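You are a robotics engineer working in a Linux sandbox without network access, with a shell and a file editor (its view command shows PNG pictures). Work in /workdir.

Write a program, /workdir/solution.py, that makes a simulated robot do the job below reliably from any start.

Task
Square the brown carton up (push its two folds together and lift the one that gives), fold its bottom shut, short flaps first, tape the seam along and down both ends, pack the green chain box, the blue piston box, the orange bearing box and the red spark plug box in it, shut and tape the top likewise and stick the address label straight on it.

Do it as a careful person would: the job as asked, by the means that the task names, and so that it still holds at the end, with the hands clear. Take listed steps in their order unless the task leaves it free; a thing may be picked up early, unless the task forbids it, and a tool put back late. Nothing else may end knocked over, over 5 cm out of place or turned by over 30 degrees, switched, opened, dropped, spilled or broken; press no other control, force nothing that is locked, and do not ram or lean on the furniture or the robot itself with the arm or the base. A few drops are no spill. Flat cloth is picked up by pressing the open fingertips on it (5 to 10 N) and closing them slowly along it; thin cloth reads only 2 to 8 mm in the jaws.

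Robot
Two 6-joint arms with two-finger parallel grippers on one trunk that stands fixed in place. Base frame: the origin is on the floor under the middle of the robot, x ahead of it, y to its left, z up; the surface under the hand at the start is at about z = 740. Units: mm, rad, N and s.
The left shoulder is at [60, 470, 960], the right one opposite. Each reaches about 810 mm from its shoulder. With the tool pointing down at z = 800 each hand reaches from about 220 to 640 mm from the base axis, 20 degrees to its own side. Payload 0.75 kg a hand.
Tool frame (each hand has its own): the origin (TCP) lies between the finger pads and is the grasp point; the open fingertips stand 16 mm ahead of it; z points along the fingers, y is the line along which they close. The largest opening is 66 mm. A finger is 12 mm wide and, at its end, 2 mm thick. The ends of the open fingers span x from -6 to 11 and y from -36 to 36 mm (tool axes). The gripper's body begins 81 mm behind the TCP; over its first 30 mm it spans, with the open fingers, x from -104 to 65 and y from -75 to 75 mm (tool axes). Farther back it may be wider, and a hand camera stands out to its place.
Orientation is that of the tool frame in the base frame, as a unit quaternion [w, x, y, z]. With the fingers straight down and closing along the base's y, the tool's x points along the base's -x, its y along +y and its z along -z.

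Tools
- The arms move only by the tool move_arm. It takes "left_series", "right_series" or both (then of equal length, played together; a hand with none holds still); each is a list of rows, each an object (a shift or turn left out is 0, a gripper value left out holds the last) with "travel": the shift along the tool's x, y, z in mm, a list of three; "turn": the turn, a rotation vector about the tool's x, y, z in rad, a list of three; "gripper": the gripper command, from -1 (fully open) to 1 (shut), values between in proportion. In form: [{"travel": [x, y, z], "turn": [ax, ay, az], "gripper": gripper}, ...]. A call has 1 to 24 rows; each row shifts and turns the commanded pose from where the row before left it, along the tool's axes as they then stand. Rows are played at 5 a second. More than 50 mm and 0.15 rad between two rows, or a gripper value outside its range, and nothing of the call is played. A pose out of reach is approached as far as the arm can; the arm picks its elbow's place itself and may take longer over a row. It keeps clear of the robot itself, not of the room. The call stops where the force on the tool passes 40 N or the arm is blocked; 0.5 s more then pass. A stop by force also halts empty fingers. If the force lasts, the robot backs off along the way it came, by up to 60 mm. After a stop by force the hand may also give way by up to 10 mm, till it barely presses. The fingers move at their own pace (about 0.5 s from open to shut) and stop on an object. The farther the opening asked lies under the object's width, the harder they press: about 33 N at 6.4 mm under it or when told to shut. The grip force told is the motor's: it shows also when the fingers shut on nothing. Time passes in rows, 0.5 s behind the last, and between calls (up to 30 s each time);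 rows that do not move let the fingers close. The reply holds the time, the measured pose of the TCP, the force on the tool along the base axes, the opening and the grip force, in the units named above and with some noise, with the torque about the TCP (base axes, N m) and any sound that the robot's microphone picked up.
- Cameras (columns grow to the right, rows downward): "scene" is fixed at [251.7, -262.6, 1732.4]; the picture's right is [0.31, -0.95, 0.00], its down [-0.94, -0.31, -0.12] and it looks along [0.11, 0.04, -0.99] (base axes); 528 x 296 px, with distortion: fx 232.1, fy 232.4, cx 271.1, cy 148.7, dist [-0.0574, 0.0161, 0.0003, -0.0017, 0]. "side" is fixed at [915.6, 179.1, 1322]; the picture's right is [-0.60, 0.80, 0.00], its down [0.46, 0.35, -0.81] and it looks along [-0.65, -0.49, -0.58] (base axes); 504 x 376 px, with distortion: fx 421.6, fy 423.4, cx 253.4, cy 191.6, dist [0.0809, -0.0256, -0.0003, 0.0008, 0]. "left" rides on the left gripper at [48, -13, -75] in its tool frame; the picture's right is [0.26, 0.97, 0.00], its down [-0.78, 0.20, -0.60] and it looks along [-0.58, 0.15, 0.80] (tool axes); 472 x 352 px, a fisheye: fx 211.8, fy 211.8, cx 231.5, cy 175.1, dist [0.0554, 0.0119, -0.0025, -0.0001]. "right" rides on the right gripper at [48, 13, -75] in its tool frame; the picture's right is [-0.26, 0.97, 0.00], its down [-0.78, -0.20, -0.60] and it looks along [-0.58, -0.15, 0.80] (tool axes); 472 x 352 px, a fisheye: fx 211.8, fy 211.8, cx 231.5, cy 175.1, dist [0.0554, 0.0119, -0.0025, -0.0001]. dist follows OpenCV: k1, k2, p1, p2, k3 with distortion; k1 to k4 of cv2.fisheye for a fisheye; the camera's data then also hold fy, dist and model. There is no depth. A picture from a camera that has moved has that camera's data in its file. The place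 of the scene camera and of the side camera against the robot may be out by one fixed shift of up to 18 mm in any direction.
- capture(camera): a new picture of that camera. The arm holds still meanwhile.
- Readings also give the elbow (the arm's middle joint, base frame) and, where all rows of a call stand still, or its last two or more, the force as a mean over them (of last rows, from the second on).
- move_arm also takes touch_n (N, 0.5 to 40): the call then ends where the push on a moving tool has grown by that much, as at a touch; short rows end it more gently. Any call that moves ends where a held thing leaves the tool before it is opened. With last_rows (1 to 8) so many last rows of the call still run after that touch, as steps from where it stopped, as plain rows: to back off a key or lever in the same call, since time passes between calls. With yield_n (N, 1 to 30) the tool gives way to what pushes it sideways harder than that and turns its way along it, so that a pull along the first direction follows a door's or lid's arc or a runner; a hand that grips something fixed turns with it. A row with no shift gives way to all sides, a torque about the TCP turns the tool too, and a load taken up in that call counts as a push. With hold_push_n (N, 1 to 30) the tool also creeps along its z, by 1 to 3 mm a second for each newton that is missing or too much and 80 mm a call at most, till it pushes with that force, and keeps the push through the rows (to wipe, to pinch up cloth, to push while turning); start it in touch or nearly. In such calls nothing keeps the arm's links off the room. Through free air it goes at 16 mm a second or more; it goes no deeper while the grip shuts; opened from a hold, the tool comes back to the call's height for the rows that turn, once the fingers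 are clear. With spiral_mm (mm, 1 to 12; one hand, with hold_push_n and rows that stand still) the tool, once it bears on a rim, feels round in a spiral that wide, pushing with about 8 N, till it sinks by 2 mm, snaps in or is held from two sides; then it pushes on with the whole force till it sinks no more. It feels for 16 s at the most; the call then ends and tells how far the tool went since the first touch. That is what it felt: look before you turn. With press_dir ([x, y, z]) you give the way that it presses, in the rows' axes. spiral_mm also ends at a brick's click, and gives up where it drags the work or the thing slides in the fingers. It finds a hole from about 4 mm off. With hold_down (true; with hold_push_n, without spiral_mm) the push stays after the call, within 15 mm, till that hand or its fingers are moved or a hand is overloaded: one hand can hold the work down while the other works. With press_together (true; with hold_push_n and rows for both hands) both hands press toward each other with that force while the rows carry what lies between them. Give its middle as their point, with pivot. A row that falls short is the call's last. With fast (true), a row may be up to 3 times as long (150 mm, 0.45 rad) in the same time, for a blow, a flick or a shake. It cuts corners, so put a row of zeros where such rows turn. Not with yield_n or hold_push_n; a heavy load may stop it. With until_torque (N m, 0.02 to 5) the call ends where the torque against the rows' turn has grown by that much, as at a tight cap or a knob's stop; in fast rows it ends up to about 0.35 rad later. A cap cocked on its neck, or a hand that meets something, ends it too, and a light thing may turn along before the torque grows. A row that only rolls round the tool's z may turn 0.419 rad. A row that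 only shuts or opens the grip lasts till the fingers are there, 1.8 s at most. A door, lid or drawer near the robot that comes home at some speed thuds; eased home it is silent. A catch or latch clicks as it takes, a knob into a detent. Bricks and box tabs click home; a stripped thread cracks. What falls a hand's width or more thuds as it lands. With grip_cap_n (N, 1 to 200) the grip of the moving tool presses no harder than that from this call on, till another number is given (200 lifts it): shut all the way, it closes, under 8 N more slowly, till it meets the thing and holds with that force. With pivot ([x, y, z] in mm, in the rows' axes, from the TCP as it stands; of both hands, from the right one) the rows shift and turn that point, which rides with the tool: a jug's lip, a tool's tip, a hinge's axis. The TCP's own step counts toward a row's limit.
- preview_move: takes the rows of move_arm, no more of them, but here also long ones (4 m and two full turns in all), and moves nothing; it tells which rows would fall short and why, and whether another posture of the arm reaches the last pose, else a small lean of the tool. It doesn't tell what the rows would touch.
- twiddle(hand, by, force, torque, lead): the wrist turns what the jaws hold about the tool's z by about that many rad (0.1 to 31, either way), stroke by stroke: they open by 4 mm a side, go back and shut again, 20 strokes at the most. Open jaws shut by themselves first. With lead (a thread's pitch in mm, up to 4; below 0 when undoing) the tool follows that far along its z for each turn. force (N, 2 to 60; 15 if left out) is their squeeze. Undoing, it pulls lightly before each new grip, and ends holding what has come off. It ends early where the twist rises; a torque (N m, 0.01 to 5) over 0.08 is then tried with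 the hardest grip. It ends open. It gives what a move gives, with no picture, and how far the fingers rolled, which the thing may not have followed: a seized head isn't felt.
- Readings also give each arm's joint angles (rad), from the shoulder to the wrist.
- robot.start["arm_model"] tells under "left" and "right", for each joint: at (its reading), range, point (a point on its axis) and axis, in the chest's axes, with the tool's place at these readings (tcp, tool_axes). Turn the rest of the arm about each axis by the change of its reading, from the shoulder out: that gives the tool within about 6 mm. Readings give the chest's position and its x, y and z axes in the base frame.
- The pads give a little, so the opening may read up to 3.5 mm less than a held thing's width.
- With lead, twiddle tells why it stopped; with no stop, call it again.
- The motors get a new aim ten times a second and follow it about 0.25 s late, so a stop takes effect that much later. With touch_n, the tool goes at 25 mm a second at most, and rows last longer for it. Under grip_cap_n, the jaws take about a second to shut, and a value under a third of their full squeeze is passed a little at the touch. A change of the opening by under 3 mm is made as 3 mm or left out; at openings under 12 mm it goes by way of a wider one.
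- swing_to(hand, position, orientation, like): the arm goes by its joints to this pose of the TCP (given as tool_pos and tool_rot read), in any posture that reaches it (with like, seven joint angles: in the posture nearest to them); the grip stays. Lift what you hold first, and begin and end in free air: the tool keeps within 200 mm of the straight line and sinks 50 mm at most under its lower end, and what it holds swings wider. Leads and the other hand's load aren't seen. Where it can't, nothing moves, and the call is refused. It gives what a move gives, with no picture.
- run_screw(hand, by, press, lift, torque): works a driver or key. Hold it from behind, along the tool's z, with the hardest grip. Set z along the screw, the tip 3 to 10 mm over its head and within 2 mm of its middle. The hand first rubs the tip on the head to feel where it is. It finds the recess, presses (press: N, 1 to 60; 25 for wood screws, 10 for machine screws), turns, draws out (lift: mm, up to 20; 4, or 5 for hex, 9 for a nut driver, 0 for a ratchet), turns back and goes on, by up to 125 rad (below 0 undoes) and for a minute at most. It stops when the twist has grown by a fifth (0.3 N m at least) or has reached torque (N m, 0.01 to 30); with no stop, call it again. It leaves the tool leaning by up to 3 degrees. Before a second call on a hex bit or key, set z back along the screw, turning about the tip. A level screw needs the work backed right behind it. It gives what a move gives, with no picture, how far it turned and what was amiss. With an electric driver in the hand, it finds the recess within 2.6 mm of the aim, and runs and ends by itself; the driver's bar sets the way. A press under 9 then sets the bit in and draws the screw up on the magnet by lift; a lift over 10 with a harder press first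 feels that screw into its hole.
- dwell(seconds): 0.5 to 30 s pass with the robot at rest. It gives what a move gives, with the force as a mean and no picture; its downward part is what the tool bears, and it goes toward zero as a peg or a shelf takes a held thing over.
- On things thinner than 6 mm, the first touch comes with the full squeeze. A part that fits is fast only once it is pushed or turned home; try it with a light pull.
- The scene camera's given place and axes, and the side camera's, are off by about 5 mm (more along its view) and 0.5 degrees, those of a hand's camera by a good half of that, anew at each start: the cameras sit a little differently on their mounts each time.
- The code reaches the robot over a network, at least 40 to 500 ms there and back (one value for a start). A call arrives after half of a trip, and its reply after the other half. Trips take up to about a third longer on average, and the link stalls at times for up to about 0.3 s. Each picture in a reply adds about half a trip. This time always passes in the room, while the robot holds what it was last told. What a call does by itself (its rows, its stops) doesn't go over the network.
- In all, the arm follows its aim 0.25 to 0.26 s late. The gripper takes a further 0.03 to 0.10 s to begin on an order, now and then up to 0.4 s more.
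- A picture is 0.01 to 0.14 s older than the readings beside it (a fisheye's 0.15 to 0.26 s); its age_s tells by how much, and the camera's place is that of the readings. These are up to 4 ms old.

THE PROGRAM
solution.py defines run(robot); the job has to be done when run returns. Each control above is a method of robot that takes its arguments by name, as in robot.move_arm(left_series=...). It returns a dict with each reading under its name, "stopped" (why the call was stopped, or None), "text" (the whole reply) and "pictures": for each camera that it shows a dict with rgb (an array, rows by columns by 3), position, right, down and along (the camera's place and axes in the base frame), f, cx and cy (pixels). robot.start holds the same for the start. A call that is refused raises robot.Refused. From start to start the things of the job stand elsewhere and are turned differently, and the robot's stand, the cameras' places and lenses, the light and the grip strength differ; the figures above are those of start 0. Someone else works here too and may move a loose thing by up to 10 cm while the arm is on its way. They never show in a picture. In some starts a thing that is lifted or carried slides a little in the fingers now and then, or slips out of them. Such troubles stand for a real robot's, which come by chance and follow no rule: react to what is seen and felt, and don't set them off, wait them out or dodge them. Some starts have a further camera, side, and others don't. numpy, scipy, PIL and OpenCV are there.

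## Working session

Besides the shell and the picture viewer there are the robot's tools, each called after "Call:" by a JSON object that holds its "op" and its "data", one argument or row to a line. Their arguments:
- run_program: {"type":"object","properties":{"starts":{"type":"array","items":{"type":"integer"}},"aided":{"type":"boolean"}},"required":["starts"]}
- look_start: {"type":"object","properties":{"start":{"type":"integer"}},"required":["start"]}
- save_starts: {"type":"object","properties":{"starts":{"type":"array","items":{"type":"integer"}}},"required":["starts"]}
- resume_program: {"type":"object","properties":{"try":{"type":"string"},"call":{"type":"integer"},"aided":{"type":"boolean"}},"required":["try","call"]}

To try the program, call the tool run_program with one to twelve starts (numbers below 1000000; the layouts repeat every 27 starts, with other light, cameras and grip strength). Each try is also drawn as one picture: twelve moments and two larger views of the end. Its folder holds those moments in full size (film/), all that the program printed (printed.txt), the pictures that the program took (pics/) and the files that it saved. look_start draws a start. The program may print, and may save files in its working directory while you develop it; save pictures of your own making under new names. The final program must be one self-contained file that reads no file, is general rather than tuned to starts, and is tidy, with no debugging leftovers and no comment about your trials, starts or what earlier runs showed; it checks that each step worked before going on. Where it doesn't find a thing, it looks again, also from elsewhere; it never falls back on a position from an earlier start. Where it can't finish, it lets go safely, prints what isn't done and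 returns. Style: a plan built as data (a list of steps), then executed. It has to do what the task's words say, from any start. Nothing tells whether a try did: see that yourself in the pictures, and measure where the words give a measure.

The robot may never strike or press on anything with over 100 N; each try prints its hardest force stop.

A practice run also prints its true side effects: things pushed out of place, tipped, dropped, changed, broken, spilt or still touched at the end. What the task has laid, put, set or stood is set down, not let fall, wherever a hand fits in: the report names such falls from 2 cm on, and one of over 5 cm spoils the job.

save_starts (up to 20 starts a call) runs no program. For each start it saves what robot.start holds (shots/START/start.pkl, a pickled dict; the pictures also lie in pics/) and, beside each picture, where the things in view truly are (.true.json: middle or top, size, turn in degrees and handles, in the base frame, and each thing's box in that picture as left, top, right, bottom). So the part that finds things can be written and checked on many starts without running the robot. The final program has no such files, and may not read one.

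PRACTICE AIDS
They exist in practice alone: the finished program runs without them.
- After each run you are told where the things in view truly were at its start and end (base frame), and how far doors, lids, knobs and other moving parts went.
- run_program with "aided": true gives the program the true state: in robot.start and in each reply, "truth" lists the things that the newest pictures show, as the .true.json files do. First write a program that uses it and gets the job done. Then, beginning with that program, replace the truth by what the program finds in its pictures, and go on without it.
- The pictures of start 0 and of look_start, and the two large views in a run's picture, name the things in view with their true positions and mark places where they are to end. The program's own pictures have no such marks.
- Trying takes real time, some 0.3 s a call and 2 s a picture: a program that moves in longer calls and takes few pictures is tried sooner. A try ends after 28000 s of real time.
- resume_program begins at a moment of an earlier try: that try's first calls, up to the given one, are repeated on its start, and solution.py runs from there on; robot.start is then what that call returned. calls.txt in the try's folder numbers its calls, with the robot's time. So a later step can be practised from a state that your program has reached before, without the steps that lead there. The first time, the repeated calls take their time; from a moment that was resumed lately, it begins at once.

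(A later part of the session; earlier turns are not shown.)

```bash
cd /workdir; cat dev/src/6_*.py dev/src/8_*.py; cat dev/harness.py
```

```text
# ---------------------------------------------------------------- getting about in the room

STAND = solid(pose(), (-400, -700, 0), (170, 700, 835))
FIXTURES = [solid(pose(), (-100, -900, 0), (1100, 900, TABLE)), STAND]
REACH = norm(UPPER_ARM) + FOREARM


def overlook(x, y, z, toward, tilt):
    """A tool pose whose camera looks in a level direction, the fingers tilted that way from the vertical."""
    return pose((x, y, z), axes(leaning(heading(toward), -tilt), x=-heading(toward)))


def back(T, distance):
    return shift(T, -distance * T[:3, 2])


def ease(arm, way, solids, opening=None, load=None):
    """The least room that an arm has to spare along a way, in mm. The fingers may touch things."""
    least, last = 99.0, None
    for aim in as_aims(way):
        q = arm.solve(aim.pose)
        if q is None or (last is not None and np.abs(q - last).max() > 1.7):
            return -99.0
        reserve = REACH - norm(back(aim.pose, HAND)[:3, 3] - arm.shoulder)
        strain = np.abs(arm.yielding(q, 0, aim.push)[2, 0]) if aim.push.any() else 0
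        balls = arm.balls(q, opening, load)
        room = min(gaps(balls[TIPS:], solids).min(), gaps(balls, [STAND]).min() - 10)
        least, last = min(least, reserve, 150 * arm.slack(q), room, 1000 * (0.145 - strain)), q
        if least < -20:
            break
    return least


def best(options, rate, enough=12, what="move"):
    """The first option that is rated high enough, else the best one, if that will do at all."""
    rated = []
    for option in options:
        rated.append((rate(option), option))
        if rated[-1][0] >= enough:
            return option
    rating, option = max(rated, key=lambda pair: pair[0], default=(-99, None))
    if rating < 0:
        raise Trouble("there is no room or reach to " + what)
    return option


def spaced(arm, corners):
    """Joint angles along a chain of straight legs, one for each row, slowing down at the end."""
    path = corners[:1]
    for a, b in zip(corners, corners[1:]):
        far, turn = apart(arm.forward(a), arm.forward(b))
        rows = int(max(np.abs(b - a).max() / 0.13, far / 38, turn / 0.125)) + 1
        path += [a + (b - a) * k for k in np.arange(1, rows + 1) / rows]
    return path[:-1] + [path[-2] + (path[-1] - path[-2]) * k for k in (0.6, 0.9, 1)]


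def routes(arm, q, solids):
    """Ways to the joint angles q that keep off the solids, with the arm's balls along them; short ones first."""
    def detours(start):
        T = arm.forward(start)
        home = unit((arm.shoulder - T[:3, 3]) * [1, 1, 0])
        offsets = [rise * Z + out * home for rise, out in ((60, 0), (130, 30), (165, 0), (60, 120), (220, 110))]
        vias = [arm.solve(shift(T, offset)) for offset in [*offsets, -60 * T[:3, 2]]]
        vias += [start - [0, lift, -lift / 2, 0, 0, 0] for lift in (0.3, 0.55)]
        return [[]] + [[via] for via in vias if via is not None and arm.slack(via) > 0 and np.abs(via - start).max() < 1.5]

    def length(corners):
        return sum(np.abs(b - a) @ [3, 3, 2, 1, 1, 0.5] + 0.2 for a, b in zip(corners, corners[1:]))

    rest = arm.solve(overlook(330, -330 * arm.side, 1090, 0, 0))
    plans = [[arm.aim, *out, *middle, *into, q]
             for out, middle, into in product(detours(arm.aim), ([], [rest]), detours(q))]
    room, tight = np.minimum(gaps(arm.balls(arm.aim), solids), gaps(arm.balls(q), solids)), []
    for corners in sorted(plans, key=length):
        path = spaced(arm, corners)
        balls = np.array([arm.balls(step) for step in path])
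        least = gaps(balls, solids).min(0)
        if (least >= np.minimum(room, 28) - 3).all():
            yield path, balls
        elif (least >= np.minimum(room, 14) - 5).all():
            tight.append((path, balls))
    yield from tight


def timed(found, waits):
    """The arms' routes brought to one length, each after its wait."""
    length = max(waits[arm] + len(path) for arm, (path, _) in found.items())
    rows = {arm: (np.arange(length) - waits[arm]).clip(0, len(path) - 1) for arm, (path, _) in found.items()}
    return {arm: ([path[i] for i in rows[arm]], balls[rows[arm]]) for arm, (path, balls) in found.items()}


def passage(rig, goals, solids):
    """Paths for the arms to their goals that keep off the solids and off each other; None if there are none."""
    ends = [[arm.balls(q) for q in (arm.aim, goals.get(arm, arm.aim))] for arm in rig.arms]
    margin = min(clearance(ends[0][0], ends[1][0]), max(clearance(ends[0][1], ends[1][1]), 8), 28) - 3
    makers = [routes(arm, goals[arm], solids) if arm in goals else iter([([arm.aim], arm.balls(arm.aim)[None])])
              for arm in rig.arms]
    known, tried = [[], []], set()
    for count in (1, 2, 5, 14):
        for found, maker in zip(known, makers):
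            found += islice(maker, count - len(found))
        for i, j in sorted(set(product(*(range(len(found)) for found in known))) - tried, key=sum):
            tried.add((i, j))
            found = {rig.left: known[0][i], rig.right: known[1][j]}
            for first in [None, *(rig.arms if len(goals) > 1 else ())]:
                waits = {arm: len(found[first][0]) if first and arm is not first else 0 for arm in rig.arms}
                both = timed(found, waits)
                if all(clearance(a, b) >= margin for a, b in zip(both[rig.left][1], both[rig.right][1])):
                    return {arm: [(q, NONE) for q in both[arm][0][1:]] for arm in goals}
    return None


def viewpoints(arm, point, distance, toward=None):
    """Tool poses from which the hand's camera sees a point well, the handiest first."""
    home = bearing(arm.shoulder - point) if toward is None else toward
    options = []
    for tilt, swing, roll in product((15, 28, 40, 52), (0, -35, 35), range(0, 360, 45)):
        R = axes(leaning(heading(home + swing), tilt), x=heading(home + roll))
        T = pose(point - R @ [-20, 0, distance], R)
        q = arm.solve(T)
        if q is not None:
            options.append((abs(tilt - 28) / 10 + abs(swing) / 35 + np.abs(q - arm.aim)[3:].sum(), T))
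    return [T for _, T in sorted(options, key=lambda option: option[0])]


SURVEY = [((380, 300, 1000, 0, -20), (380, -420, 1010, 0, -20)),
          ((400, 130, 980, 50, -15), (420, -300, 980, -60, -15)),
          ((320, 20, 980, -55, 0), (330, -450, 960, 20, 15)),
          ((300, 150, 990, -20, -15), (300, -230, 990, 20, -15)),
          ((350, 330, 970, -70, 10), (320, -60, 970, 55, 0)),
          ((460, 200, 990, -130, -5), (460, -220, 990, 130, -5))]


class Bench:
    """The robot, and what it knows of the things on the table."""

    def __init__(self, robot):
        self.rig = Rig(robot)
        self.left, self.right = self.arms = self.rig.arms
        self.move, self.slide, self.grip = self.rig.move, self.rig.slide, self.rig.grip
        self.gun, self.label, self.flat, self.leaflet = tape_gun(), address_label(), flat_carton(), poster()
        self.boxes = {name: small_box(name, *size) for name, size in BOXES.items()}
        self.loose = [self.gun, self.label, self.flat, *self.boxes.values()]
        self.carton = self.edge = self.spots = self.station = self.gun_place = None
        self.held = {}

    def things(self, *but):
        """The solids of the things that lie on the table."""
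        things = [t for t in (*self.loose, self.leaflet) if t.pose is not None and t not in (*but, *self.held.values())]
        return [part for thing in things for part in thing.solids()]

    def solids(self, *but):
        carton = self.carton.solids() if self.carton and self.carton not in but else []
        return FIXTURES + self.things(*but) + carton

    def travel(self, poses, opening=None):
        """Brings the tools to these poses through free air."""
        goals = {arm: arm.solve(as_aims(T)[0].pose) for arm, T in poses.items()}
        if any(q is None for q in goals.values()):
            raise Trouble("a pose is out of reach")
        grips = {} if opening is None else dict.fromkeys(poses, opening)
        for arm in grips:
            arm.opening = opening
        for arm, other in (self.arms, self.arms[::-1]):
            if other not in goals and other not in self.busy and clearance(
                    arm.balls(goals[arm]), other.balls(other.aim)) < 60:
                goals[other] = other.solve(self.resting(other))
        paths = passage(self.rig, goals, self.solids())
        if paths is None:
            raise Trouble("there is no free way for the arm")
        self.rig.play(paths, grips)
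        for arm in paths:
            if not arm.load.weight:
                arm.learn()

    @property
    def busy(self):
        """The arms that hold something, or press on something."""
        return [arm for arm in self.arms if arm in self.held or arm.push.any()]

    def resting(self, arm):
        return overlook(320, -330 * arm.side, 1040, 0, 0)

    def rest(self, *arms):
        self.travel({arm: self.resting(arm) for arm in arms}, OPEN)

    def observe(self, point, arms, distance=170, toward=None):
        """Pictures of a point, one from each of these hands."""
        poses, solids = {}, self.solids()
        for arm in arms:
            other = self.rig.other(arm)
            busy = other in poses or other in self.busy
            beside = other.balls(other.solve(poses[other]) if other in poses else other.aim)

            def rate(T):
                room = min(ease(arm, T, solids, OPEN), gaps(arm.balls(arm.solve(T), OPEN), solids).min() - 15)
                return min(room, clearance(arm.balls(arm.solve(T), OPEN), beside) - 25) if busy else room
            options = (T for far in (0, 70, 150) for T in viewpoints(arm, point, distance + far, toward))
            poses[arm] = best(options, rate, what="look")
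        self.travel(poses, OPEN)
        return [self.rig.look(arm) for arm in arms]

    def sweep(self, rise=0):
        """Pictures of the whole table."""
        views = []
        for pair in SURVEY:
            self.travel({arm: shift(overlook(*entry), rise * Z) for arm, entry in zip(self.arms, pair)}, OPEN)
            views += [self.rig.look(arm) for arm in self.arms]
        return views

    def taken(self, thing):
        """The solids of the other things, where this one cannot be."""
        return self.solids(thing, self.flat)[len(FIXTURES):]

    def search(self, thing):
        """Finds a thing that is not where it was: from two sides near there, then all over the table."""
        arm = min(self.arms, key=lambda a: norm(a.shoulder - thing.place))
        home = bearing(arm.shoulder - thing.place)
        views = [view for turn in (-50, 50) for view in self.observe(thing.place, [arm], 230, home + turn)]
        if not thing.find(views, 170, self.taken(thing)):
            if not thing.find(self.sweep(40), taken=self.taken(thing)):
                raise Trouble("the %s is not to be seen" % thing.name)

    def confirm(self, thing, views):
        """Finds a thing anew in fresh pictures; tells whether it still lies where it was thought to."""
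        old = thing.pose
        if not thing.find(views, 15, self.taken(thing)):
            self.search(thing)
            return False
        return norm(thing.place - old[:3, 3]) < 12

    def locate(self, cartons, reach=20, turn=6, arms=None):
        """Looks at the carton, and takes the one among these that fits the pictures best."""
        self.carton = guess = cartons[len(cartons) // 2]
        for distance in (190, 270, 190):
            middle = np.mean([hinge[:3, 3] for hinge in self.carton.hinges()], 0)
            views = self.observe(middle, arms or self.arms[::-1], distance)
            placing = self.carton.pose @ inverse(guess.pose)
            carton, contrast = likeliest(views, [replace(c, pose=placing @ c.pose) for c in cartons], reach, turn)
            if contrast > 0.36:
                self.carton = carton
                return views
            self.carton = sought(views, self.carton)
        self.carton = guess
        raise Trouble("the carton is not to be seen as it should be")


# ---------------------------------------------------------------- the plan

# After a mishap in a step, the work is taken up again so many steps back.
Step = namedtuple("Step", "what action arguments back", defaults=[(), 0])
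TRIES = 3


def closing(side):
    return [Step("fold the %s short flaps" % side, fold_short_flaps),
            Step("fold the %s long flaps" % side, fold_long_flaps),
            Step("take the tape gun for the " + side, take_gun),
            Step("tape the %s seam" % side, tape_seam, back=1),
            Step("put the tape gun back after the " + side, return_gun),
            Step("inspect the %s tape" % side, inspect_tape, back=3)]


PLAN = [Step("find the things", survey),
        Step("clear a place to work", clear_station),
        Step("bring the flat carton within reach", position_carton),
        Step("square the carton up", square_up, back=1),
        Step("stand it on its top flaps", stand_up),
        Step("bend it past square", overfold_walls),
        Step("carry it to the work place", carry_to_station),
        Step("spread the bottom long flaps", spread_long_flaps),
        *closing("bottom"),
        Step("turn the carton upright", turn_over),
        Step("spread the top long flaps", spread_long_flaps),
        Step("push the carton aside", push_carton, [(-25, -150, 0)]),
        Step("pack the orange bearing box", pack, ["orange bearing box", [0], 43, 13, 8]),
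        Step("pack the blue piston box", pack, ["blue piston box", [180], -14, -6, 8]),
        Step("pack the green chain box", pack, ["green chain box", [90, 270], -3, 0, 50]),
        Step("pack the red spark plug box", pack, ["red spark plug box", [90, 270], -2, 0, 72]),
        Step("push the carton back", push_carton, [(0, 0, 0)]),
        *closing("top"),
        Step("stick the address label on", stick_label),
        Step("take the hands clear", clear_hands)]


def attempt(bench, step):
    """Carries a step out, and tells whether it worked."""
    try:
        step.action(bench, *step.arguments)
    except (Trouble, bench.rig.robot.Refused) as trouble:
        print("Could not %s: %s." % (step.what, trouble))
        return False
    return True


def execute(bench, plan):
    """Works through the plan, and returns the steps that are left undone."""
    done, failures = 0, Counter()
    while done < len(plan) and failures[done] < TRIES:
        if attempt(bench, plan[done]):
            done += 1
            continue
        failures[done] += 1
        any(attempt(bench, Step("back off", withdraw)) for _ in range(TRIES))
        if failures[done] < TRIES:
            attempt(bench, Step("find the carton again", refind_carton))
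            done -= plan[done].back
    if bench.gun in bench.held.values():
        attempt(bench, Step("put the tape gun back", return_gun))
        attempt(bench, Step("take the hands clear", clear_hands))
    return plan[done:]


def run(robot):
    undone = execute(Bench(robot), PLAN)
    print("Not done: %s." % "; ".join(step.what for step in undone) if undone else "The carton is packed and labelled.")


# ================= development harness =================
import pickle, time, traceback, os, glob, copy
np.set_printoptions(suppress=True,linewidth=200)
class Spy:
    def __init__(s, robot):
        s.robot=robot; s.start=robot.start; s.Refused=robot.Refused; s.n=0; s.pics=[]; s.truth={}; s.fresh={}; s.clock=robot.start.get('clock',0)
        s.f=open('log.txt','w'); s.t0=time.time(); s.rig=None; s.rec=[]; s.see(robot.start); s.last=robot.start; s.step=''
    def see(s,r):
        t=r.get('truth')
        if t:
            t=t['things'] if isinstance(t,dict) else t
            s.fresh={x['name']:x for x in t}; s.truth.update(s.fresh)
    def log(s,*a): print(*[np.round(x,1) if isinstance(x,(np.ndarray,float)) else x for x in a],file=s.f,flush=True)
    def capture(s,camera):
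        r=s.robot.capture(camera=camera); s.n+=1; s.see(r)
        s.pics.append(dict(cam=camera,name='#%d'%s.n,pic=r['pictures'][camera],q={a.name:a.reading.copy() for a in s.rig.arms},w={a.name:a.width for a in s.rig.arms},truth=dict(s.fresh),n=s.n,step=s.step))
        return r
    def __getattr__(s,k):
        def call(**kw):
            r=getattr(s.robot,k)(**kw); s.n+=1; s.clock=r.get('clock',s.clock); s.last=r; return r
        return call
    def report(s,arms):
        r=s.last; extra=[l for l in r['text'].split('\n') if not any(k in l for k in ['_tool_','_wrist_force','_ft_torque','_grip_width','_finger_force','_joint angles','_elbow','chest ','clock','joints allow','_mean force','stops so far'])]
        o=['%s %s e%s%s w%.1f'%(a.name[0].upper(),apply(a.at,16*Z).round().astype(int),a.miss.round().astype(int),' p%s'%a.push.round().astype(int) if a.push.any() else '',a.width) for a in arms]
        s.rec+=[(a.name,a.order.copy(),a.reading.copy(),a.sense.copy(),a.push.copy(),a.aim-a.zero,s.n) for a in arms]
        s.log('#%d %.0fs'%(s.n,s.clock),*o,*[e[:160] for e in extra])
    def state(s,cam=None):
        if cam: s.capture(cam)
        t=s.truth; ab=lambda k:''.join(w[0] for w in k.split()[2:] if w!='flap').upper()
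        o=['%s:%d'%(ab(k),v['now']) for k,v in sorted(s.fresh.items()) if 'now' in v]
        for k in ('brown carton','brown carton inside','red tape gun'):
            if k in s.fresh and (k!='red tape gun' or 'gun' in s.step or 'tape' in s.step): o.append('| %s %s y%s t%s'%(k.split()[-1],[int(x) for x in t[k].get('centre',t[k].get('top'))],t[k].get('yaw'),t[k].get('tilt')))
        for k in list(BOXES)+['address label']:
            if k in s.fresh and k in s.step: o.append('| %s %s y%s t%s'%(k.split()[0],[int(x) for x in t[k]['centre']],t[k].get('yaw'),t[k].get('tilt')))
        s.log('   T#%d pic%d'%(s.n,len(s.pics)-1),*o)
    def dump(s,**kw): pickle.dump(dict(pics=s.pics,rec=s.rec,**kw),open('dump.pkl','wb'))
_send=Rig.send
def _spied(self,tracks,grips):
    try: _send(self,tracks,grips)
    finally: self.robot.report(list(tracks))
Rig.send=_spied
TRUE={'tape gun':('red tape gun',0),'flat carton':('brown carton',0),'address label':('address label',90)}
SPY=[]
_find=Thing.find
def _found(self,views,reach=None,taken=()):
    ok=_find(self,views,reach,taken); s=SPY[0]; k,dy=TRUE.get(self.name,(self.name,0)); t=s.truth.get(k)
    e='' if not(ok and t) else 'err %s %.1f'%((self.place[:2]-t['centre'][:2]).round(1),wrap(self.turn-t['yaw']-dy,self.period or 360))
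    if reach or not ok: s.log('   find',self.name,ok,'%.2f'%self.score,'' if not ok else '%s %.0f'%(self.place[:2].round(),self.turn),e)
    return ok
Thing.find=_found
_likeliest=likeliest
def likeliest(views,cartons,reach,turn):
    t0=time.process_time(); c,k=_likeliest(views,cartons,reach,turn); s=SPY[0]
    mid=np.mean([h[:3,3] for h in c.hinges()],0); t=s.truth.get('brown carton inside'); w=s.truth.get('brown carton')
    walls=np.array([apply(h,(0,0,-50.5-4*(i%2==0)*0)) for i,h in enumerate(c.hinges())])
    e=''
    if w:
        d=walls-w['centre']; i=norm(d[::2]).argmin()*2; e='err %s %.1f'%(d[i].round(),wrap(bearing(c.along)-w['yaw'],180))
    s.log('   locate %s y%.0f shear %.0f short %.0f long %.0f k%.2f %.1fs'%(c.pose[:3,3].round(),bearing(c.along),c.shear,c.short,c.long,k,time.process_time()-t0),e); s.state()
    s.located.append((len(s.pics),len(views),[dict(vars(x)) for x in cartons],reach,turn))
    return c,k

def roller_truth(spy,bench):
    spy.capture('scene'); g=spy.fresh.get('red tape gun'); w=spy.truth['brown carton']
    if not g: return spy.log('   gun unseen')
    arm=bench.right; G=arm.at@inverse(GUN_HANGING); c=np.array(g['centre']); h=np.array(g['handles'][0])
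    def res(v):
        R=G[:3,:3]@Rotation.from_rotvec(v).as_matrix()
        return np.r_[h-c-R@[-93.5,-18,0],1.5*(np.degrees(np.arccos(abs(R[2,2])))-g['tilt']),v*12]
    v=least_squares(res,np.zeros(3)).x; R=G[:3,:3]@Rotation.from_rotvec(v).as_matrix()
    C=bench.carton; yaw=bearing(C.along); yaw+=wrap(w['yaw']-yaw,180); F=on_table(*w['centre'][:2],yaw)
    F=F@pose((0,72*np.sign(apply(inverse(F),C.pose[:3,3])[1]),C.rim))
    f=lambda p:apply(inverse(F),p).round().astype(int)
    spy.log('      roller true',f(c+R@[141.5,-50.5,0]),'model',apply(inverse(C.pose@pose(C.rim*Z)),apply(G,ROLLER)).round().astype(int),'aim',apply(inverse(C.pose@pose(C.rim*Z)),apply(arm.goal@inverse(GUN_HANGING),ROLLER)).round().astype(int),'twist',np.degrees(v).round().astype(int),'carton',apply(inverse(C.pose),F[:3,3])[:2].round().astype(int),round(yaw-bearing(C.along)))
_move=Rig.move
def _traced(self,ways,*a,**k):
    _move(self,ways,*a,**k); spy=SPY[0]
    if TRACE and spy.step.startswith('tape') and self.right in ways and spy.truth: roller_truth(spy,spy.bench)
Rig.move=_traced
def tape_cover(views, carton):
    sides = np.arange(-40, 41, 2); out=[]
    for course,seeing in (([(-104, z) for z in range(0, -64, -4)],views[:1]), ([(x, 6) for x in range(-98, 99, 7)],views), ([(104, z) for z in range(0, -64, -4)],views[1:])):
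        grid = np.array([[carton.point(x, y, z) for y in range(-16,17,2)] for x, z in course])
        c=np.max([sample(v.looks("orange"), v.project(grid)).mean(1) for v in seeing], 0)
        out.append(''.join(str(min(9,int(10*k))) for k in c))
    print('   cover',out[0][::-1],out[1],out[2])
def _enc(b,v):
    if isinstance(v,Arm): return ('@arm',v.name)
    if isinstance(v,Thing): return ('@thing',v.name)
    if isinstance(v,Carton): return ('@carton',dict(vars(v)))
    if isinstance(v,Load): return ('@load',tuple(v))
    if isinstance(v,dict): return ('@dict',[(_enc(b,k),_enc(b,x)) for k,x in v.items()])
    if isinstance(v,list): return [_enc(b,x) for x in v]
    return v
def _things(b): return {t.name:t for t in (b.gun,b.label,b.flat,b.leaflet,*b.boxes.values())}
def _dec(b,v):
    if isinstance(v,list): return [_dec(b,x) for x in v]
    if isinstance(v,tuple) and v and isinstance(v[0],str):
        if v[0]=='@arm': return getattr(b,v[1])
        if v[0]=='@thing': return _things(b)[v[1]]
        if v[0]=='@carton': return Carton(**v[1])
        if v[0]=='@load': return Load(*v[1])
        if v[0]=='@dict': return {_dec(b,k):_dec(b,x) for k,x in v[1]}
    return v
def snapshot(b):
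    return dict(arms={a.name:{k:_enc(b,v) for k,v in vars(a).items()} for a in b.arms},things={k:t.pose for k,t in _things(b).items()},
        bench={k:_enc(b,v) for k,v in vars(b).items() if k not in ('rig','arms','left','right','move','slide','grip','gun','label','flat','leaflet','boxes') and not callable(v)})
def restore(b,d):
    for a in b.arms: vars(a).update({k:_dec(b,v) for k,v in d['arms'][a.name].items()})
    for k,t in _things(b).items(): t.pose=d['things'][k]
    vars(b).update({k:_dec(b,v) for k,v in d['bench'].items()})
    if b.gun_place is None and b.gun in b.held.values(): b.gun_place=b.gun.pose
def key_of(r): return np.r_[r['clock'],r['left_joint angles'],r['right_joint angles']]
class Stop(Exception): pass
def print(*a,**k): __import__('builtins').print(*a,**(k or dict(file=SPY[0].f,flush=True)))
STOP=None; AGAIN=False; TRACE=False
def run(robot):
    spy=Spy(robot); SPY[:]=[spy]; spy.located=[]; first=0; snap=None; snaps=[]
    if robot.start['clock']>1:
        key=key_of(robot.start); c=[]
        for f in glob.glob('/workdir/runs/*/keys.pkl'):
            c+=[(np.abs((k-key)*np.r_[0.02,np.ones(14)]).max(),f,i) for i,k in enumerate(pickle.load(open(f,'rb')))]
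        d,f,i=min(c); all_=pickle.load(open(f.replace('keys','snaps'),'rb')); snap=all_['snaps'][i]; spy.start=all_['start']
        spy.n=snap['n']; first=[s.what for s in PLAN].index(snap['done'])+1; spy.truth={**snap['truth'],**spy.truth}; spy.log('resumed',f,snap['done'],'%.4f'%d)
    start={k:v for k,v in spy.start.items()}
    bench=Bench(spy); spy.rig=bench.rig; spy.bench=bench
    if snap:
        restore(bench,snap['state'])
        if bench.held.get(bench.right) is bench.gun:
            held=inverse(GUN_HANGING); bench.right.load=Load(filling(bench.gun.solids(held)), 3.5, apply(held, (20, -5, 29)), apply(held, ROLLER))
    def keep():
        pickle.dump(dict(start=start,snaps=snaps),open('snaps.pkl','wb')); pickle.dump([s['key'] for s in snaps],open('keys.pkl','wb'))
    def wrapped(step):
        def action(bench,*a):
            spy.step=step.what; spy.log('==',step.what,'(%.0f min)'%((time.time()-spy.t0)/60))
            try: step.action(bench,*a)
            except Exception as e:
                spy.log('!! TROUBLE',repr(e),[x.name+':'+x.line[:50] for x in traceback.extract_tb(e.__traceback__)][1:-1][:4]); spy.state('scene')
                if 'side' in start['pictures']: spy.capture('side')
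                spy.bad=snapshot(bench)
                if not AGAIN or not isinstance(e,(Trouble,spy.Refused)): spy.log(traceback.format_exc()[-300:] if not isinstance(e,Trouble) else ''); raise Stop()
                raise
            spy.state('scene'); spy.dwell(seconds=0.5); snaps.append(dict(done=step.what,n=spy.n,key=key_of(spy.last),state=snapshot(bench),truth=dict(spy.truth))); keep()
            spy.log('   -> resume at',spy.n)
            if STOP and STOP in step.what: raise Stop()
        return step._replace(action=action)
    spy.bad=None
    try: execute(bench,[wrapped(s) for s in PLAN[first:]])
    except Stop: pass
    except Exception: spy.log(traceback.format_exc()[-600:])
    spy.dump(start=start,located=spy.located,state=spy.bad or snapshot(bench))
```

```bash
cd /workdir; sed -n 1,400p dev/src/7_*.py
```

```text
# ---------------------------------------------------------------- steps: finding things and handling boxes

def level(T):
    """The pose on the table that lies under this one."""
    return on_table(*T[:2, 3], bearing(T[:3, 0]))


def station_at(edge):
    """Where the carton is to stand so that both arms reach it, if the table's front edge lies so far off."""
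    beyond = max(0, edge - 292)
    return on_table(385 + beyond, -110 + 0.35 * beyond, 150 - 0.14 * beyond)


def survey(bench):
    """Calibrates both arms on pictures of the table, and finds everything on it."""
    views = bench.sweep()
    for arm in bench.arms:
        learn_camera(arm, views)
    calibration = Calibration(bench.arms, views)
    calibration.refine((12, 6, 3, 1.5))
    for thing in bench.loose:
        thing.find(views, taken=bench.taken(thing))
    calibration.refine((3, 2, 1.5, 1), [thing.solids()[0] for thing in bench.loose[1:] if thing.pose is not None])
    for arm in bench.arms:
        arm.aim = arm.reading + arm.zero
    bench.edge = table_edge(views)
    bench.spots = table_spots(views, bench.edge)
    if not bench.leaflet.find(views):
        bench.leaflet.pose = on_table(bench.edge + 390, -140, 0)
    lost = [t for t in bench.loose if t.pose is None or not t.find(views, 15, bench.taken(t))]
    if lost:
        views = bench.sweep(50)
        for thing in lost:
            require(thing.find(views, taken=bench.taken(thing)), "the %s is not to be seen" % thing.name)
    bench.station = station_at(bench.edge)


def approach(bench, arm, thing, hold, distance):
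    """Brings the open hand before a thing and makes sure of its place. hold() is the tool's pose in its frame."""
    for _ in range(4):
        grasp = hold()
        bench.travel({arm: back(thing.pose @ grasp, distance)}, OPEN)
        if bench.confirm(thing, [bench.rig.look(arm)]):
            return grasp
    raise Trouble("the %s does not stay in its place" % thing.name)


def holds(box, tilt, offset=0):
    """The ways to take a box from above, in its frame; its middle lies by the offset along the tool's x."""
    height = box.parts[0][1][2]
    for turn, sense in product(range(0, 360, box.period), (1, -1) if tilt else (1,)):
        toward = heading(turn)
        yield tip((max(5, height - 26) + tilt / 10) * Z - offset * toward, leaning(toward, tilt), x=sense * toward)


def width_of(box):
    return 2 * box.parts[0][1][1]


def jaws_for(box):
    return min(OPEN, width_of(box) + 22)


def room_to_take(bench, arm, box, T):
    """How much room an arm has to take a box, or to leave it, with its tool at T."""
    way = [back(T, distance) for distance in (105, 0, 35, 70)] + [shift(T, 45 * Z)]
    room = ease(arm, way, bench.solids(box), jaws_for(box), Load())
    if room < 0:
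        return room
    fingers = gaps(arm.balls(arm.solve(T), jaws_for(box))[:TIPS], bench.solids(box)[1:]).min()
    return min(room, 3 * fingers + 6)


def pick(bench, arm, box, hold):
    """Takes a box off the table."""
    grasp = approach(bench, arm, box, hold, 105)
    T = box.pose @ grasp
    bench.move({arm: back(T, 45)}, {arm: jaws_for(box)}, step=20, settle=0)
    bench.move({arm: T}, step=9)
    bench.grip({arm: 0})
    require(abs(arm.width - width_of(box)) < 5, "the hand did not get the " + box.name)
    bench.held[arm], arm.load = box, Load(filling(box.solids(inverse(grasp)), 14))
    box.grasp = shift(grasp, np.clip(arm.miss[2], -3, 6) * Z)
    bench.slide({arm: 45 * Z - 15 * T[:3, 2]})
    require(abs(arm.width - width_of(box)) < 5, "the %s slipped out of the hand" % box.name)


def release(bench, arm, opening):
    bench.grip({arm: opening})
    arm.load = Load()
    bench.held.pop(arm, None)


def relay(bench, box, near, suits):
    """Moves a box, with whichever hand can, to the spot nearest to a point where it suits."""
    def plan(takes):
        takes = [(arm, hold) for arm, hold in takes if box in bench.held.values()
                 or room_to_take(bench, arm, box, box.pose @ hold) > 4]
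        solids = bench.solids(box)[1:]
        spots = bench.spots[gaps(np.pad(bench.spots + 15 * Z, ((0, 0), (0, 1))), solids) > width_of(box) / 2 + 14]
        for spot in spots[np.argsort(norm(spots - near))]:
            for (arm, hold), swing in product(takes, (0, -30, 30, -70, 70)):
                lean = bearing(-hold[:3, 2] if hold[2, 2] > -0.99 else hold[:3, 0])
                place = on_table(*spot[:2], bearing(arm.shoulder - spot) + swing - lean)
                if (gaps(filling(box.solids(place), 14), solids).min() > 16
                        and room_to_take(bench, arm, box, place @ hold) > 10 and suits(place)):
                    return arm, hold, place
        raise Trouble("there is no place for the " + box.name)

    if box not in bench.held.values():
        options = [(arm, hold) for tilt in (0, 20, 32, 42) for arm in bench.arms for hold in holds(box, tilt)]
        taker = plan(options)[0]
        pick(bench, taker, box, lambda: plan([option for option in options if option[0] is taker])[1])
    arm, hold, place = plan([(arm, box.grasp) for arm in bench.held])
    bench.travel({arm: shift(place @ hold, 45 * Z)})
    bench.move({arm: place @ hold}, step=9)
    require(abs(arm.width - width_of(box)) < 5, "the %s slipped out of the hand" % box.name)
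    box.pose = level(arm.at @ inverse(hold))
    release(bench, arm, jaws_for(box))
    bench.move({arm: back(arm.goal, 70)}, step=18, settle=0)


def first_stand(bench):
    """Where the carton is stood up: the frame at the left end of its front wall."""
    return on_table(bench.station[0, 3] - 60, bench.station[1, 3] + 65, -90)


def clear_station(bench):
    """Moves boxes aside that lie where the carton is to be squared up or to stand."""
    zones = [solid(bench.station, (-LONG / 2, -SHORT / 2, -50), (LONG / 2, SHORT / 2, 99)),
             solid(first_stand(bench), (0, 0, -50), (310, SHORT, 99))]

    def room(box, T):
        return gaps(filling(box.solids(T), 8), zones).min()
    boxes = list(bench.boxes.values())
    in_way = [box for box in boxes if room(box, box.pose) < 12]
    others = [box for box in boxes if box not in in_way]
    course = drag_course(bench, in_way, others)
    in_way += [box for box in others if obstructs(bench, course[-1], box)]
    zones += [bench.flat.solids(T)[0] for T in course]
    for box in sorted(in_way, key=lambda box: -box.place[1]):
        relay(bench, box, box.place + 60 * Y - 30 * X,
              lambda T: room(box, T) > 20 and not obstructs(bench, course[-1], box, T))


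# ---------------------------------------------------------------- steps: squaring the carton up

def at_fold(flat, side, x, z, tilt, force=0, down=0):
    """Open fingertips against a fold of the flat carton; side is 1 for the fold that gives and -1 for the other."""
    outward = side * flat[:3, 0]
    T = tip(apply(flat, (x, 0, z)), leaning(outward, tilt), x=outward)
    return Aim(shift(T, 4 * T[:3, 0]), -force * outward - down * Z)


def squeezing(flat, sinks=(0, 0)):
    """The legs of both hands' ways that push the folds together and lift the one that gives."""
    def leg(z, tilt, x, height, force):
        return (at_fold(flat, -1, -100, z + sinks[0], tilt, force, force / 8),
                at_fold(flat, 1, x, height + sinks[1], 20, force))

    def arc(angle, tilt, force):
        return leg(2 + tilt / 12, tilt, 100 + 140 * cos(angle), 140 * sin(angle) - 4, force)
    return [[leg(3, 20, 240, 8, 0)], [leg(3, 20, 240, 8, 20)], [leg(3, 20, 240, 21, 20), leg(3, 20, 237, 40, 20)],
            [arc(22, 20, 18), arc(30, 20, 15), arc(40, 20, 12)],
            [arc(50, 32, 7), arc(60, 45, 5), arc(75, 45, 5), arc(90, 45, 5)],
            [leg(6, 45, 150, 135, 0), leg(6, 45, 190, 135, 0)]]


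def hooking(flat, shear=39):
    """The right hand's way under the upper bottom flap of the lying carton, and on up with it."""
    def hand(y, z, slope):
        T = pose((140 * cos(shear) + 5, y, z), axes(Y * cos(slope) - Z * sin(slope), x=X))
        return flat @ T
    top = 140 * sin(shear) + 2
    hook = [hand(-126, top + 50, 50), hand(-126, top + 13, 50), hand(-96, top + 14, 50)]
    return hook, [hand(-76, top + 42, 50), hand(-55, top + 72, 50)], [hand(-30, 262, 50), hand(-10, 272, 90)]


def workable(bench, flat, solids):
    """The least room that the hands have for squaring the carton and standing it up, if it lies so."""
    middle, near = apply(flat, (70, 0, 0))[0], apply(flat, [(-110, 0, 0), (250, 0, 0)])[:, 0].min()
    if min(middle - 60, near - 42) < bench.edge:
        return -99
    legs = sum(squeezing(flat), [])
    rates = [lambda: ease(bench.left, [legs[0][0], legs[1][0], legs[-1][0]], solids, OPEN, Load()),
             lambda: ease(bench.right, [legs[i][1] for i in (0, 1, 3, 10)], solids, OPEN, Load()),
             lambda: ease(bench.right, sum(hooking(flat), []), solids, OPEN, Load()) + 4,
             lambda: gaps(filling(bench.flat.solids(flat), 20), solids[1:]).min() + 4,
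             lambda: min(gaps(arm.balls(arm.solve(aim.pose), OPEN)[:TIPS], solids[1:]).min() - 6
                         for arm, aim in zip(bench.arms, legs[0]))]
    least = 99
    for rate in rates:
        least = min(least, rate())
        if least < 0:
            break
    return least


def obstructs(bench, flat, box, T=None):
    """Whether a box would be in the way of the hands that square the carton up."""
    return workable(bench, flat, FIXTURES + box.solids(T)) < 10


def drag_course(bench, gone=(), movable=()):
    """The cheapest course on which to drag the flat carton to where it can be worked on. Moving a box costs, too."""
    start, outline = bench.flat.pose, filling(bench.flat.solids(pose()), 20)
    outline = outline[(np.abs(outline[:, :2] - (70, 0)) > (160, 110)).any(1)]
    middle, solids = apply(start, (70, 0, 0)), bench.solids(bench.flat, *gone)[1:]

    def askew(node):
        return max(0, abs(wrap(bench.flat.turn + 8 * node[2] + 88)) - 20)
    queue, done, fixed = [(0, (0, 0, 0), 0, [])], set(), bench.solids(bench.flat, *gone, *movable)
    while queue and len(done) < 9000:
        cost, node, _, course = heapq.heappop(queue)
        if not node:
            return course
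        if node in done:
            continue
        done.add(node)
        T = shift(about(middle, rz(8 * node[2])) @ start, (20 * node[0], 20 * node[1], 0))
        if not askew(node) and workable(bench, T, fixed) >= 10:
            extra = 120 * sum(obstructs(bench, T, box) for box in movable)
            heapq.heappush(queue, (cost + extra, (), len(done), course + [T]))
        cost += 8 * max(0, 8 - gaps(moved(T, outline), solids).min()) - 2.5 * askew(node)
        for step in product((-1, 0, 1), repeat=3):
            following = tuple(np.add(node, step))
            if following not in done:
                entry = cost + 20 * norm(np.array(step)) + 2.5 * askew(following), following, len(done), course + [T]
                heapq.heappush(queue, entry)
    raise Trouble("there is no place to square the carton up")


def find_flat(bench):
    views = bench.observe(apply(bench.flat.pose, (70, 0, 0)), bench.arms[::-1], 200)
    if not bench.flat.find(views, 130):
        bench.search(bench.flat)


def position_carton(bench):
    """Drags the flat carton under two fingertips until both hands can get at its folds."""
    arm, flat = bench.right, bench.flat
    for _ in range(5):
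        find_flat(bench)
        if workable(bench, flat.pose, bench.solids(flat)) > 3:
            return
        course, solids = drag_course(bench), bench.solids(flat)
        presses = [tip((100, 0, 8), leaning(toward, tilt), x=sense * toward)
                   for tilt in (0, 15, 30) for toward in (X, -Y, -X, Y) for sense in (1, -1)]
        press = best(presses, lambda P: ease(arm, [T @ P for T in course], solids, OPEN), what="drag the carton")
        bench.travel({arm: shift(course[0] @ press, 35 * Z), bench.left: bench.resting(bench.left)}, OPEN)
        bench.move({arm: [course[0] @ press, Aim(course[0] @ press, -8 * Z)]})
        bench.move({arm: [Aim(T @ press, -8 * Z) for T in course]}, step=9, turn=0.06)
        flat.pose = level(arm.at @ inverse(press))
        bench.slide({arm: 50 * Z})
    raise Trouble("the carton did not come to lie within reach")


def square_up(bench):
    """Pushes the two folds together and lifts the one that gives."""
    flat = bench.flat.pose

    def beside(z, down=0):
        return {arm: at_fold(flat, side, 70 + side * 182, z, 20, down=down) for arm, side in zip(bench.arms, (-1, 1))}
    bench.travel(beside(40), OPEN)
    bench.move(beside(0, 4), step=8)
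    sinks = [np.clip(arm.miss[2] - 4.5, -7, 7) for arm in bench.arms]
    for number, leg in enumerate(squeezing(flat, sinks)):
        bench.move(dict(zip(bench.arms, map(list, zip(*leg)))), step=5 if number < 3 else 9)
        if number == 1:
            require((bench.left.miss - bench.right.miss) @ flat[:3, 0] < 22, "the fingertips slid over a fold")
    bench.slide({bench.left: 60 * Z - 40 * flat[:3, 0], bench.right: 50 * Z + 30 * flat[:3, 0]}, step=20, settle=0)
    bench.loose.remove(bench.flat)
    bench.locate([lying(flat, shear) for shear in (4, 30, 35, 39, 43, 48)])
    if bench.carton.shear < 20:
        bench.loose.append(bench.flat)
        bench.carton = None
        raise Trouble("the carton is still flat")


def stand_up(bench):
    """Lifts the lying carton by a bottom flap and stands it on its top flaps."""
    arm, carton = bench.right, bench.carton
    flat = carton.pose @ inverse(lying(pose(), carton.shear).pose)
    hook, rise, lift = hooking(flat, carton.shear)
    bench.travel({arm: shift(hook[0], 15 * Z), bench.left: bench.resting(bench.left)}, OPEN)
    bench.move({arm: hook + rise}, step=13)
    bench.grip({arm: 0})
    bench.move({arm: lift[0]}, step=16)
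    require(1 < arm.width < 5, "the hand did not get the flap")
    across = SHORT * heading(carton.shear)
    T = first_stand(bench) @ pose((LONG / 2 + 4, 0, 222) + across, axes(-Z, x=X))
    bench.move({arm: [lift[1], shift(T, 50 * Z), shift(T, 15 * Z)]}, step=20)
    bench.move({arm: shift(T, -4 * Z)}, step=6)
    require(1 < arm.width < 5, "the flap slipped out of the hand")
    bench.grip({arm: 40})
    bench.slide({arm: 70 * Z}, step=18, settle=0)
    standing = Carton(first_stand(bench) @ pose(LONG / 2 * X + across / 2))
    bench.locate(standing.varied(shear=(33, 38, 43, 48, 53)), 28)


def overfold_walls(bench):
    """Holds the long flaps, and bends the carton past square so that its creases stay square."""
    left, right = bench.arms
    carton = bench.carton
    corner = carton.pose @ pose(-LONG / 2 * X - SHORT / 2 * heading(carton.shear))

    def hands(shear, rise):
        points = [(45, 0, 0), (LONG - 45, 0, 0) + SHORT * heading(shear)]
        return {arm: corner @ pose(point + (224 + rise) * Z, axes(leaning(side * X, 35), x=-side * X))
                for arm, point, side in zip(bench.arms, np.array(points), (-1, 1))}

    def course(*stages):
        return {arm: [hands(*stage)[arm] for stage in stages] for arm in bench.arms}
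    bench.travel(hands(carton.shear, 60), 44)
    bench.move(hands(carton.shear, 0))
    bench.grip({left: 0, right: 0})
    require(all(1 < arm.width < 6 for arm in bench.arms), "the hands did not get the flaps")
    bench.move(course((carton.shear, 32), *[(shear, 32) for shear in (60, 75, 90, 105, 120, 135, 151)]), step=18)
    require(all(1 < arm.width < 6 for arm in bench.arms), "a flap slipped out of the hand")
    bench.move(course(*[(shear, 32) for shear in (140, 125, 110, 90)], (90, 0)), step=16)
    bench.grip({left: 30, right: 30})
    bench.slide({left: 55 * Z, right: 55 * Z}, step=18, settle=0)
    square = Carton(corner @ pose((LONG / 2, SHORT / 2, 0)))
    bench.locate(square.varied(shear=(66, 76, 84, 90, 96)))
    require(bench.carton.shear > 70, "the carton sprang back")


def carry_to_station(bench):
    arm, carton = bench.right, bench.carton
    target = replace(carton, pose=bench.station @ pose(R=rz(180)))

    def course(sense):
        grasp = pose(51 * Z, axes(-Z, x=sense * X))
        start, end = carton.hinges()[0] @ grasp, target.hinges()[0] @ grasp
        return [shift(start, 60 * Z), start] + [shift(between(start, end, k), 20 * Z) for k in (0, 0.5, 1)] + [end]
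    way = best([course(-1), course(1)], lambda way: ease(arm, way, bench.solids(carton)))
    bench.travel({arm: way[0], bench.left: bench.resting(bench.left)}, 40)
    bench.move({arm: way[1]})
    bench.grip({arm: 0})
    require(1 < arm.width < 6, "the hand did not get the flap")
    bench.move({arm: way[2:]}, step=14)
    bench.grip({arm: 30})
    bench.slide({arm: 65 * Z}, step=18, settle=0)
    bench.locate(replace(carton, pose=bench.station).varied(shear=(80, 85, 90)))


# ---------------------------------------------------------------- steps: folding flaps

# A stroke is a list of legs. A leg's rows give: the flap's angle, the fingertips' distance from the hinge and
# from the flap's outer face, the tilts of the left and the right hand, and the force on the flap.
SPREADING = [[(0, 100, -40, 42, 20, 0)],
             [(0, 50, -36, 40, 20, 0), (-20, 52, -18, 38, 20, -3), (-40, 52, -8, 32, 20, -5),
              (-60, 52, -4, 30, 20, -7), (-78, 52, -2, 30, 20, -7)],
             [(-60, 52, -4, 30, 20, 0), (-40, 52, -8, 32, 20, 0), (-20, 55, -22, 38, 20, 0), (0, 100, -20, 42, 20, 0)]]
TUCKING = [[(0, 100, 30, 30, 5, 0)],
           [(0, 56, 30, 30, 20, 0), (0, 56, 10, 30, 28, 0), (25, 56, 8, 30, 28, 4), (50, 54, 6, 25, 22, 4),
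            (75, 50, 4, 20, 12, 6), (100, 46, 2, 15, 4, 6), (120, 46, 2, 12, 0, 6), (140, 48, 2, 10, 0, 6),
            (158, 48, 2, 8, 0, 6)],
           [(140, 48, 6, 10, 0, 0), (120, 46, 6, 12, 0, 0), (100, 46, 6, 15, 0, 0), (75, 50, 8, 20, 0, 0),
            (20, 110, 0, 25, -5, 0)]]
SHUTTING = [[(-45, 110, 5, 42, 30, 0)],
            [(-62, 85, 5, 40, 30, 0), (-62, 70, 0, 40, 30, 0), (-30, 56, 10, 40, 30, 3), (0, 56, 8, 40, 30, 3),
             (25, 56, 8, 40, 30, 6), (50, 56, 6, 40, 30, 6), (70, 56, 4, 40, 30, 9), (90, 54, 3, 40, 30, 9)],
            [(60, 50, 8, 40, 30, 0), (30, 56, 25, 40, 30, 0), (0, 100, 25, 40, 30, 0)]]


def stroke(bench, legs, long):
    """Folds two opposite flaps at once, one with each hand, so that their forces cancel."""
    hinges = bench.carton.hinges()[0 if long else 1::2]

    def aim(arm, hinge, angle, reach, gap, left_tilt, right_tilt, force):
        flap, tilt = hinge @ pose(R=rx(-angle)), left_tilt if arm is bench.left else right_tilt
        toward = rz(32 if long and arm is bench.left else 0) @ -hinge[:3, 1]
        sideways = bench.carton.across * (0.55 * ramp(angle, 110, 40) if arm is bench.right and not long else 0)
        poses = (tip(apply(flap, (0, -gap, reach)), leaning(toward, tilt + more) - sideways, x=-toward)
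                 for more in (0, 3, 6, 10, 15, 20))
        return Aim(best(poses, lambda T: ease(arm, T, FIXTURES), 8, "fold the flaps"), force * flap[:3, 1])

    def ways(leg):
        return {arm: [aim(arm, hinge, *row) for row in leg] for arm, hinge in zip(bench.arms, hinges)}
    bench.travel(ways(legs[0]), 0)
    bench.move(ways(legs[1]), step=11)
    misses = [norm(arm.miss) for arm in bench.arms]
    bench.move(ways(legs[2]), step=16, settle=0)
    return max(misses)


def spread_long_flaps(bench):
    stroke(bench, SPREADING, long=True)
    bench.locate(bench.carton.varied(long=(-5, -25, -40, -48, -56)))
    require(bench.carton.long < -20, "the long flaps did not stay open")


def fold_short_flaps(bench):
    stroke(bench, TUCKING, long=False)
    bench.locate(replace(bench.carton, shear=88).varied(short=(20, 60, 80, 90, 100)))
    require(bench.carton.short > 70, "the short flaps did not stay down")


def fold_long_flaps(bench):
```

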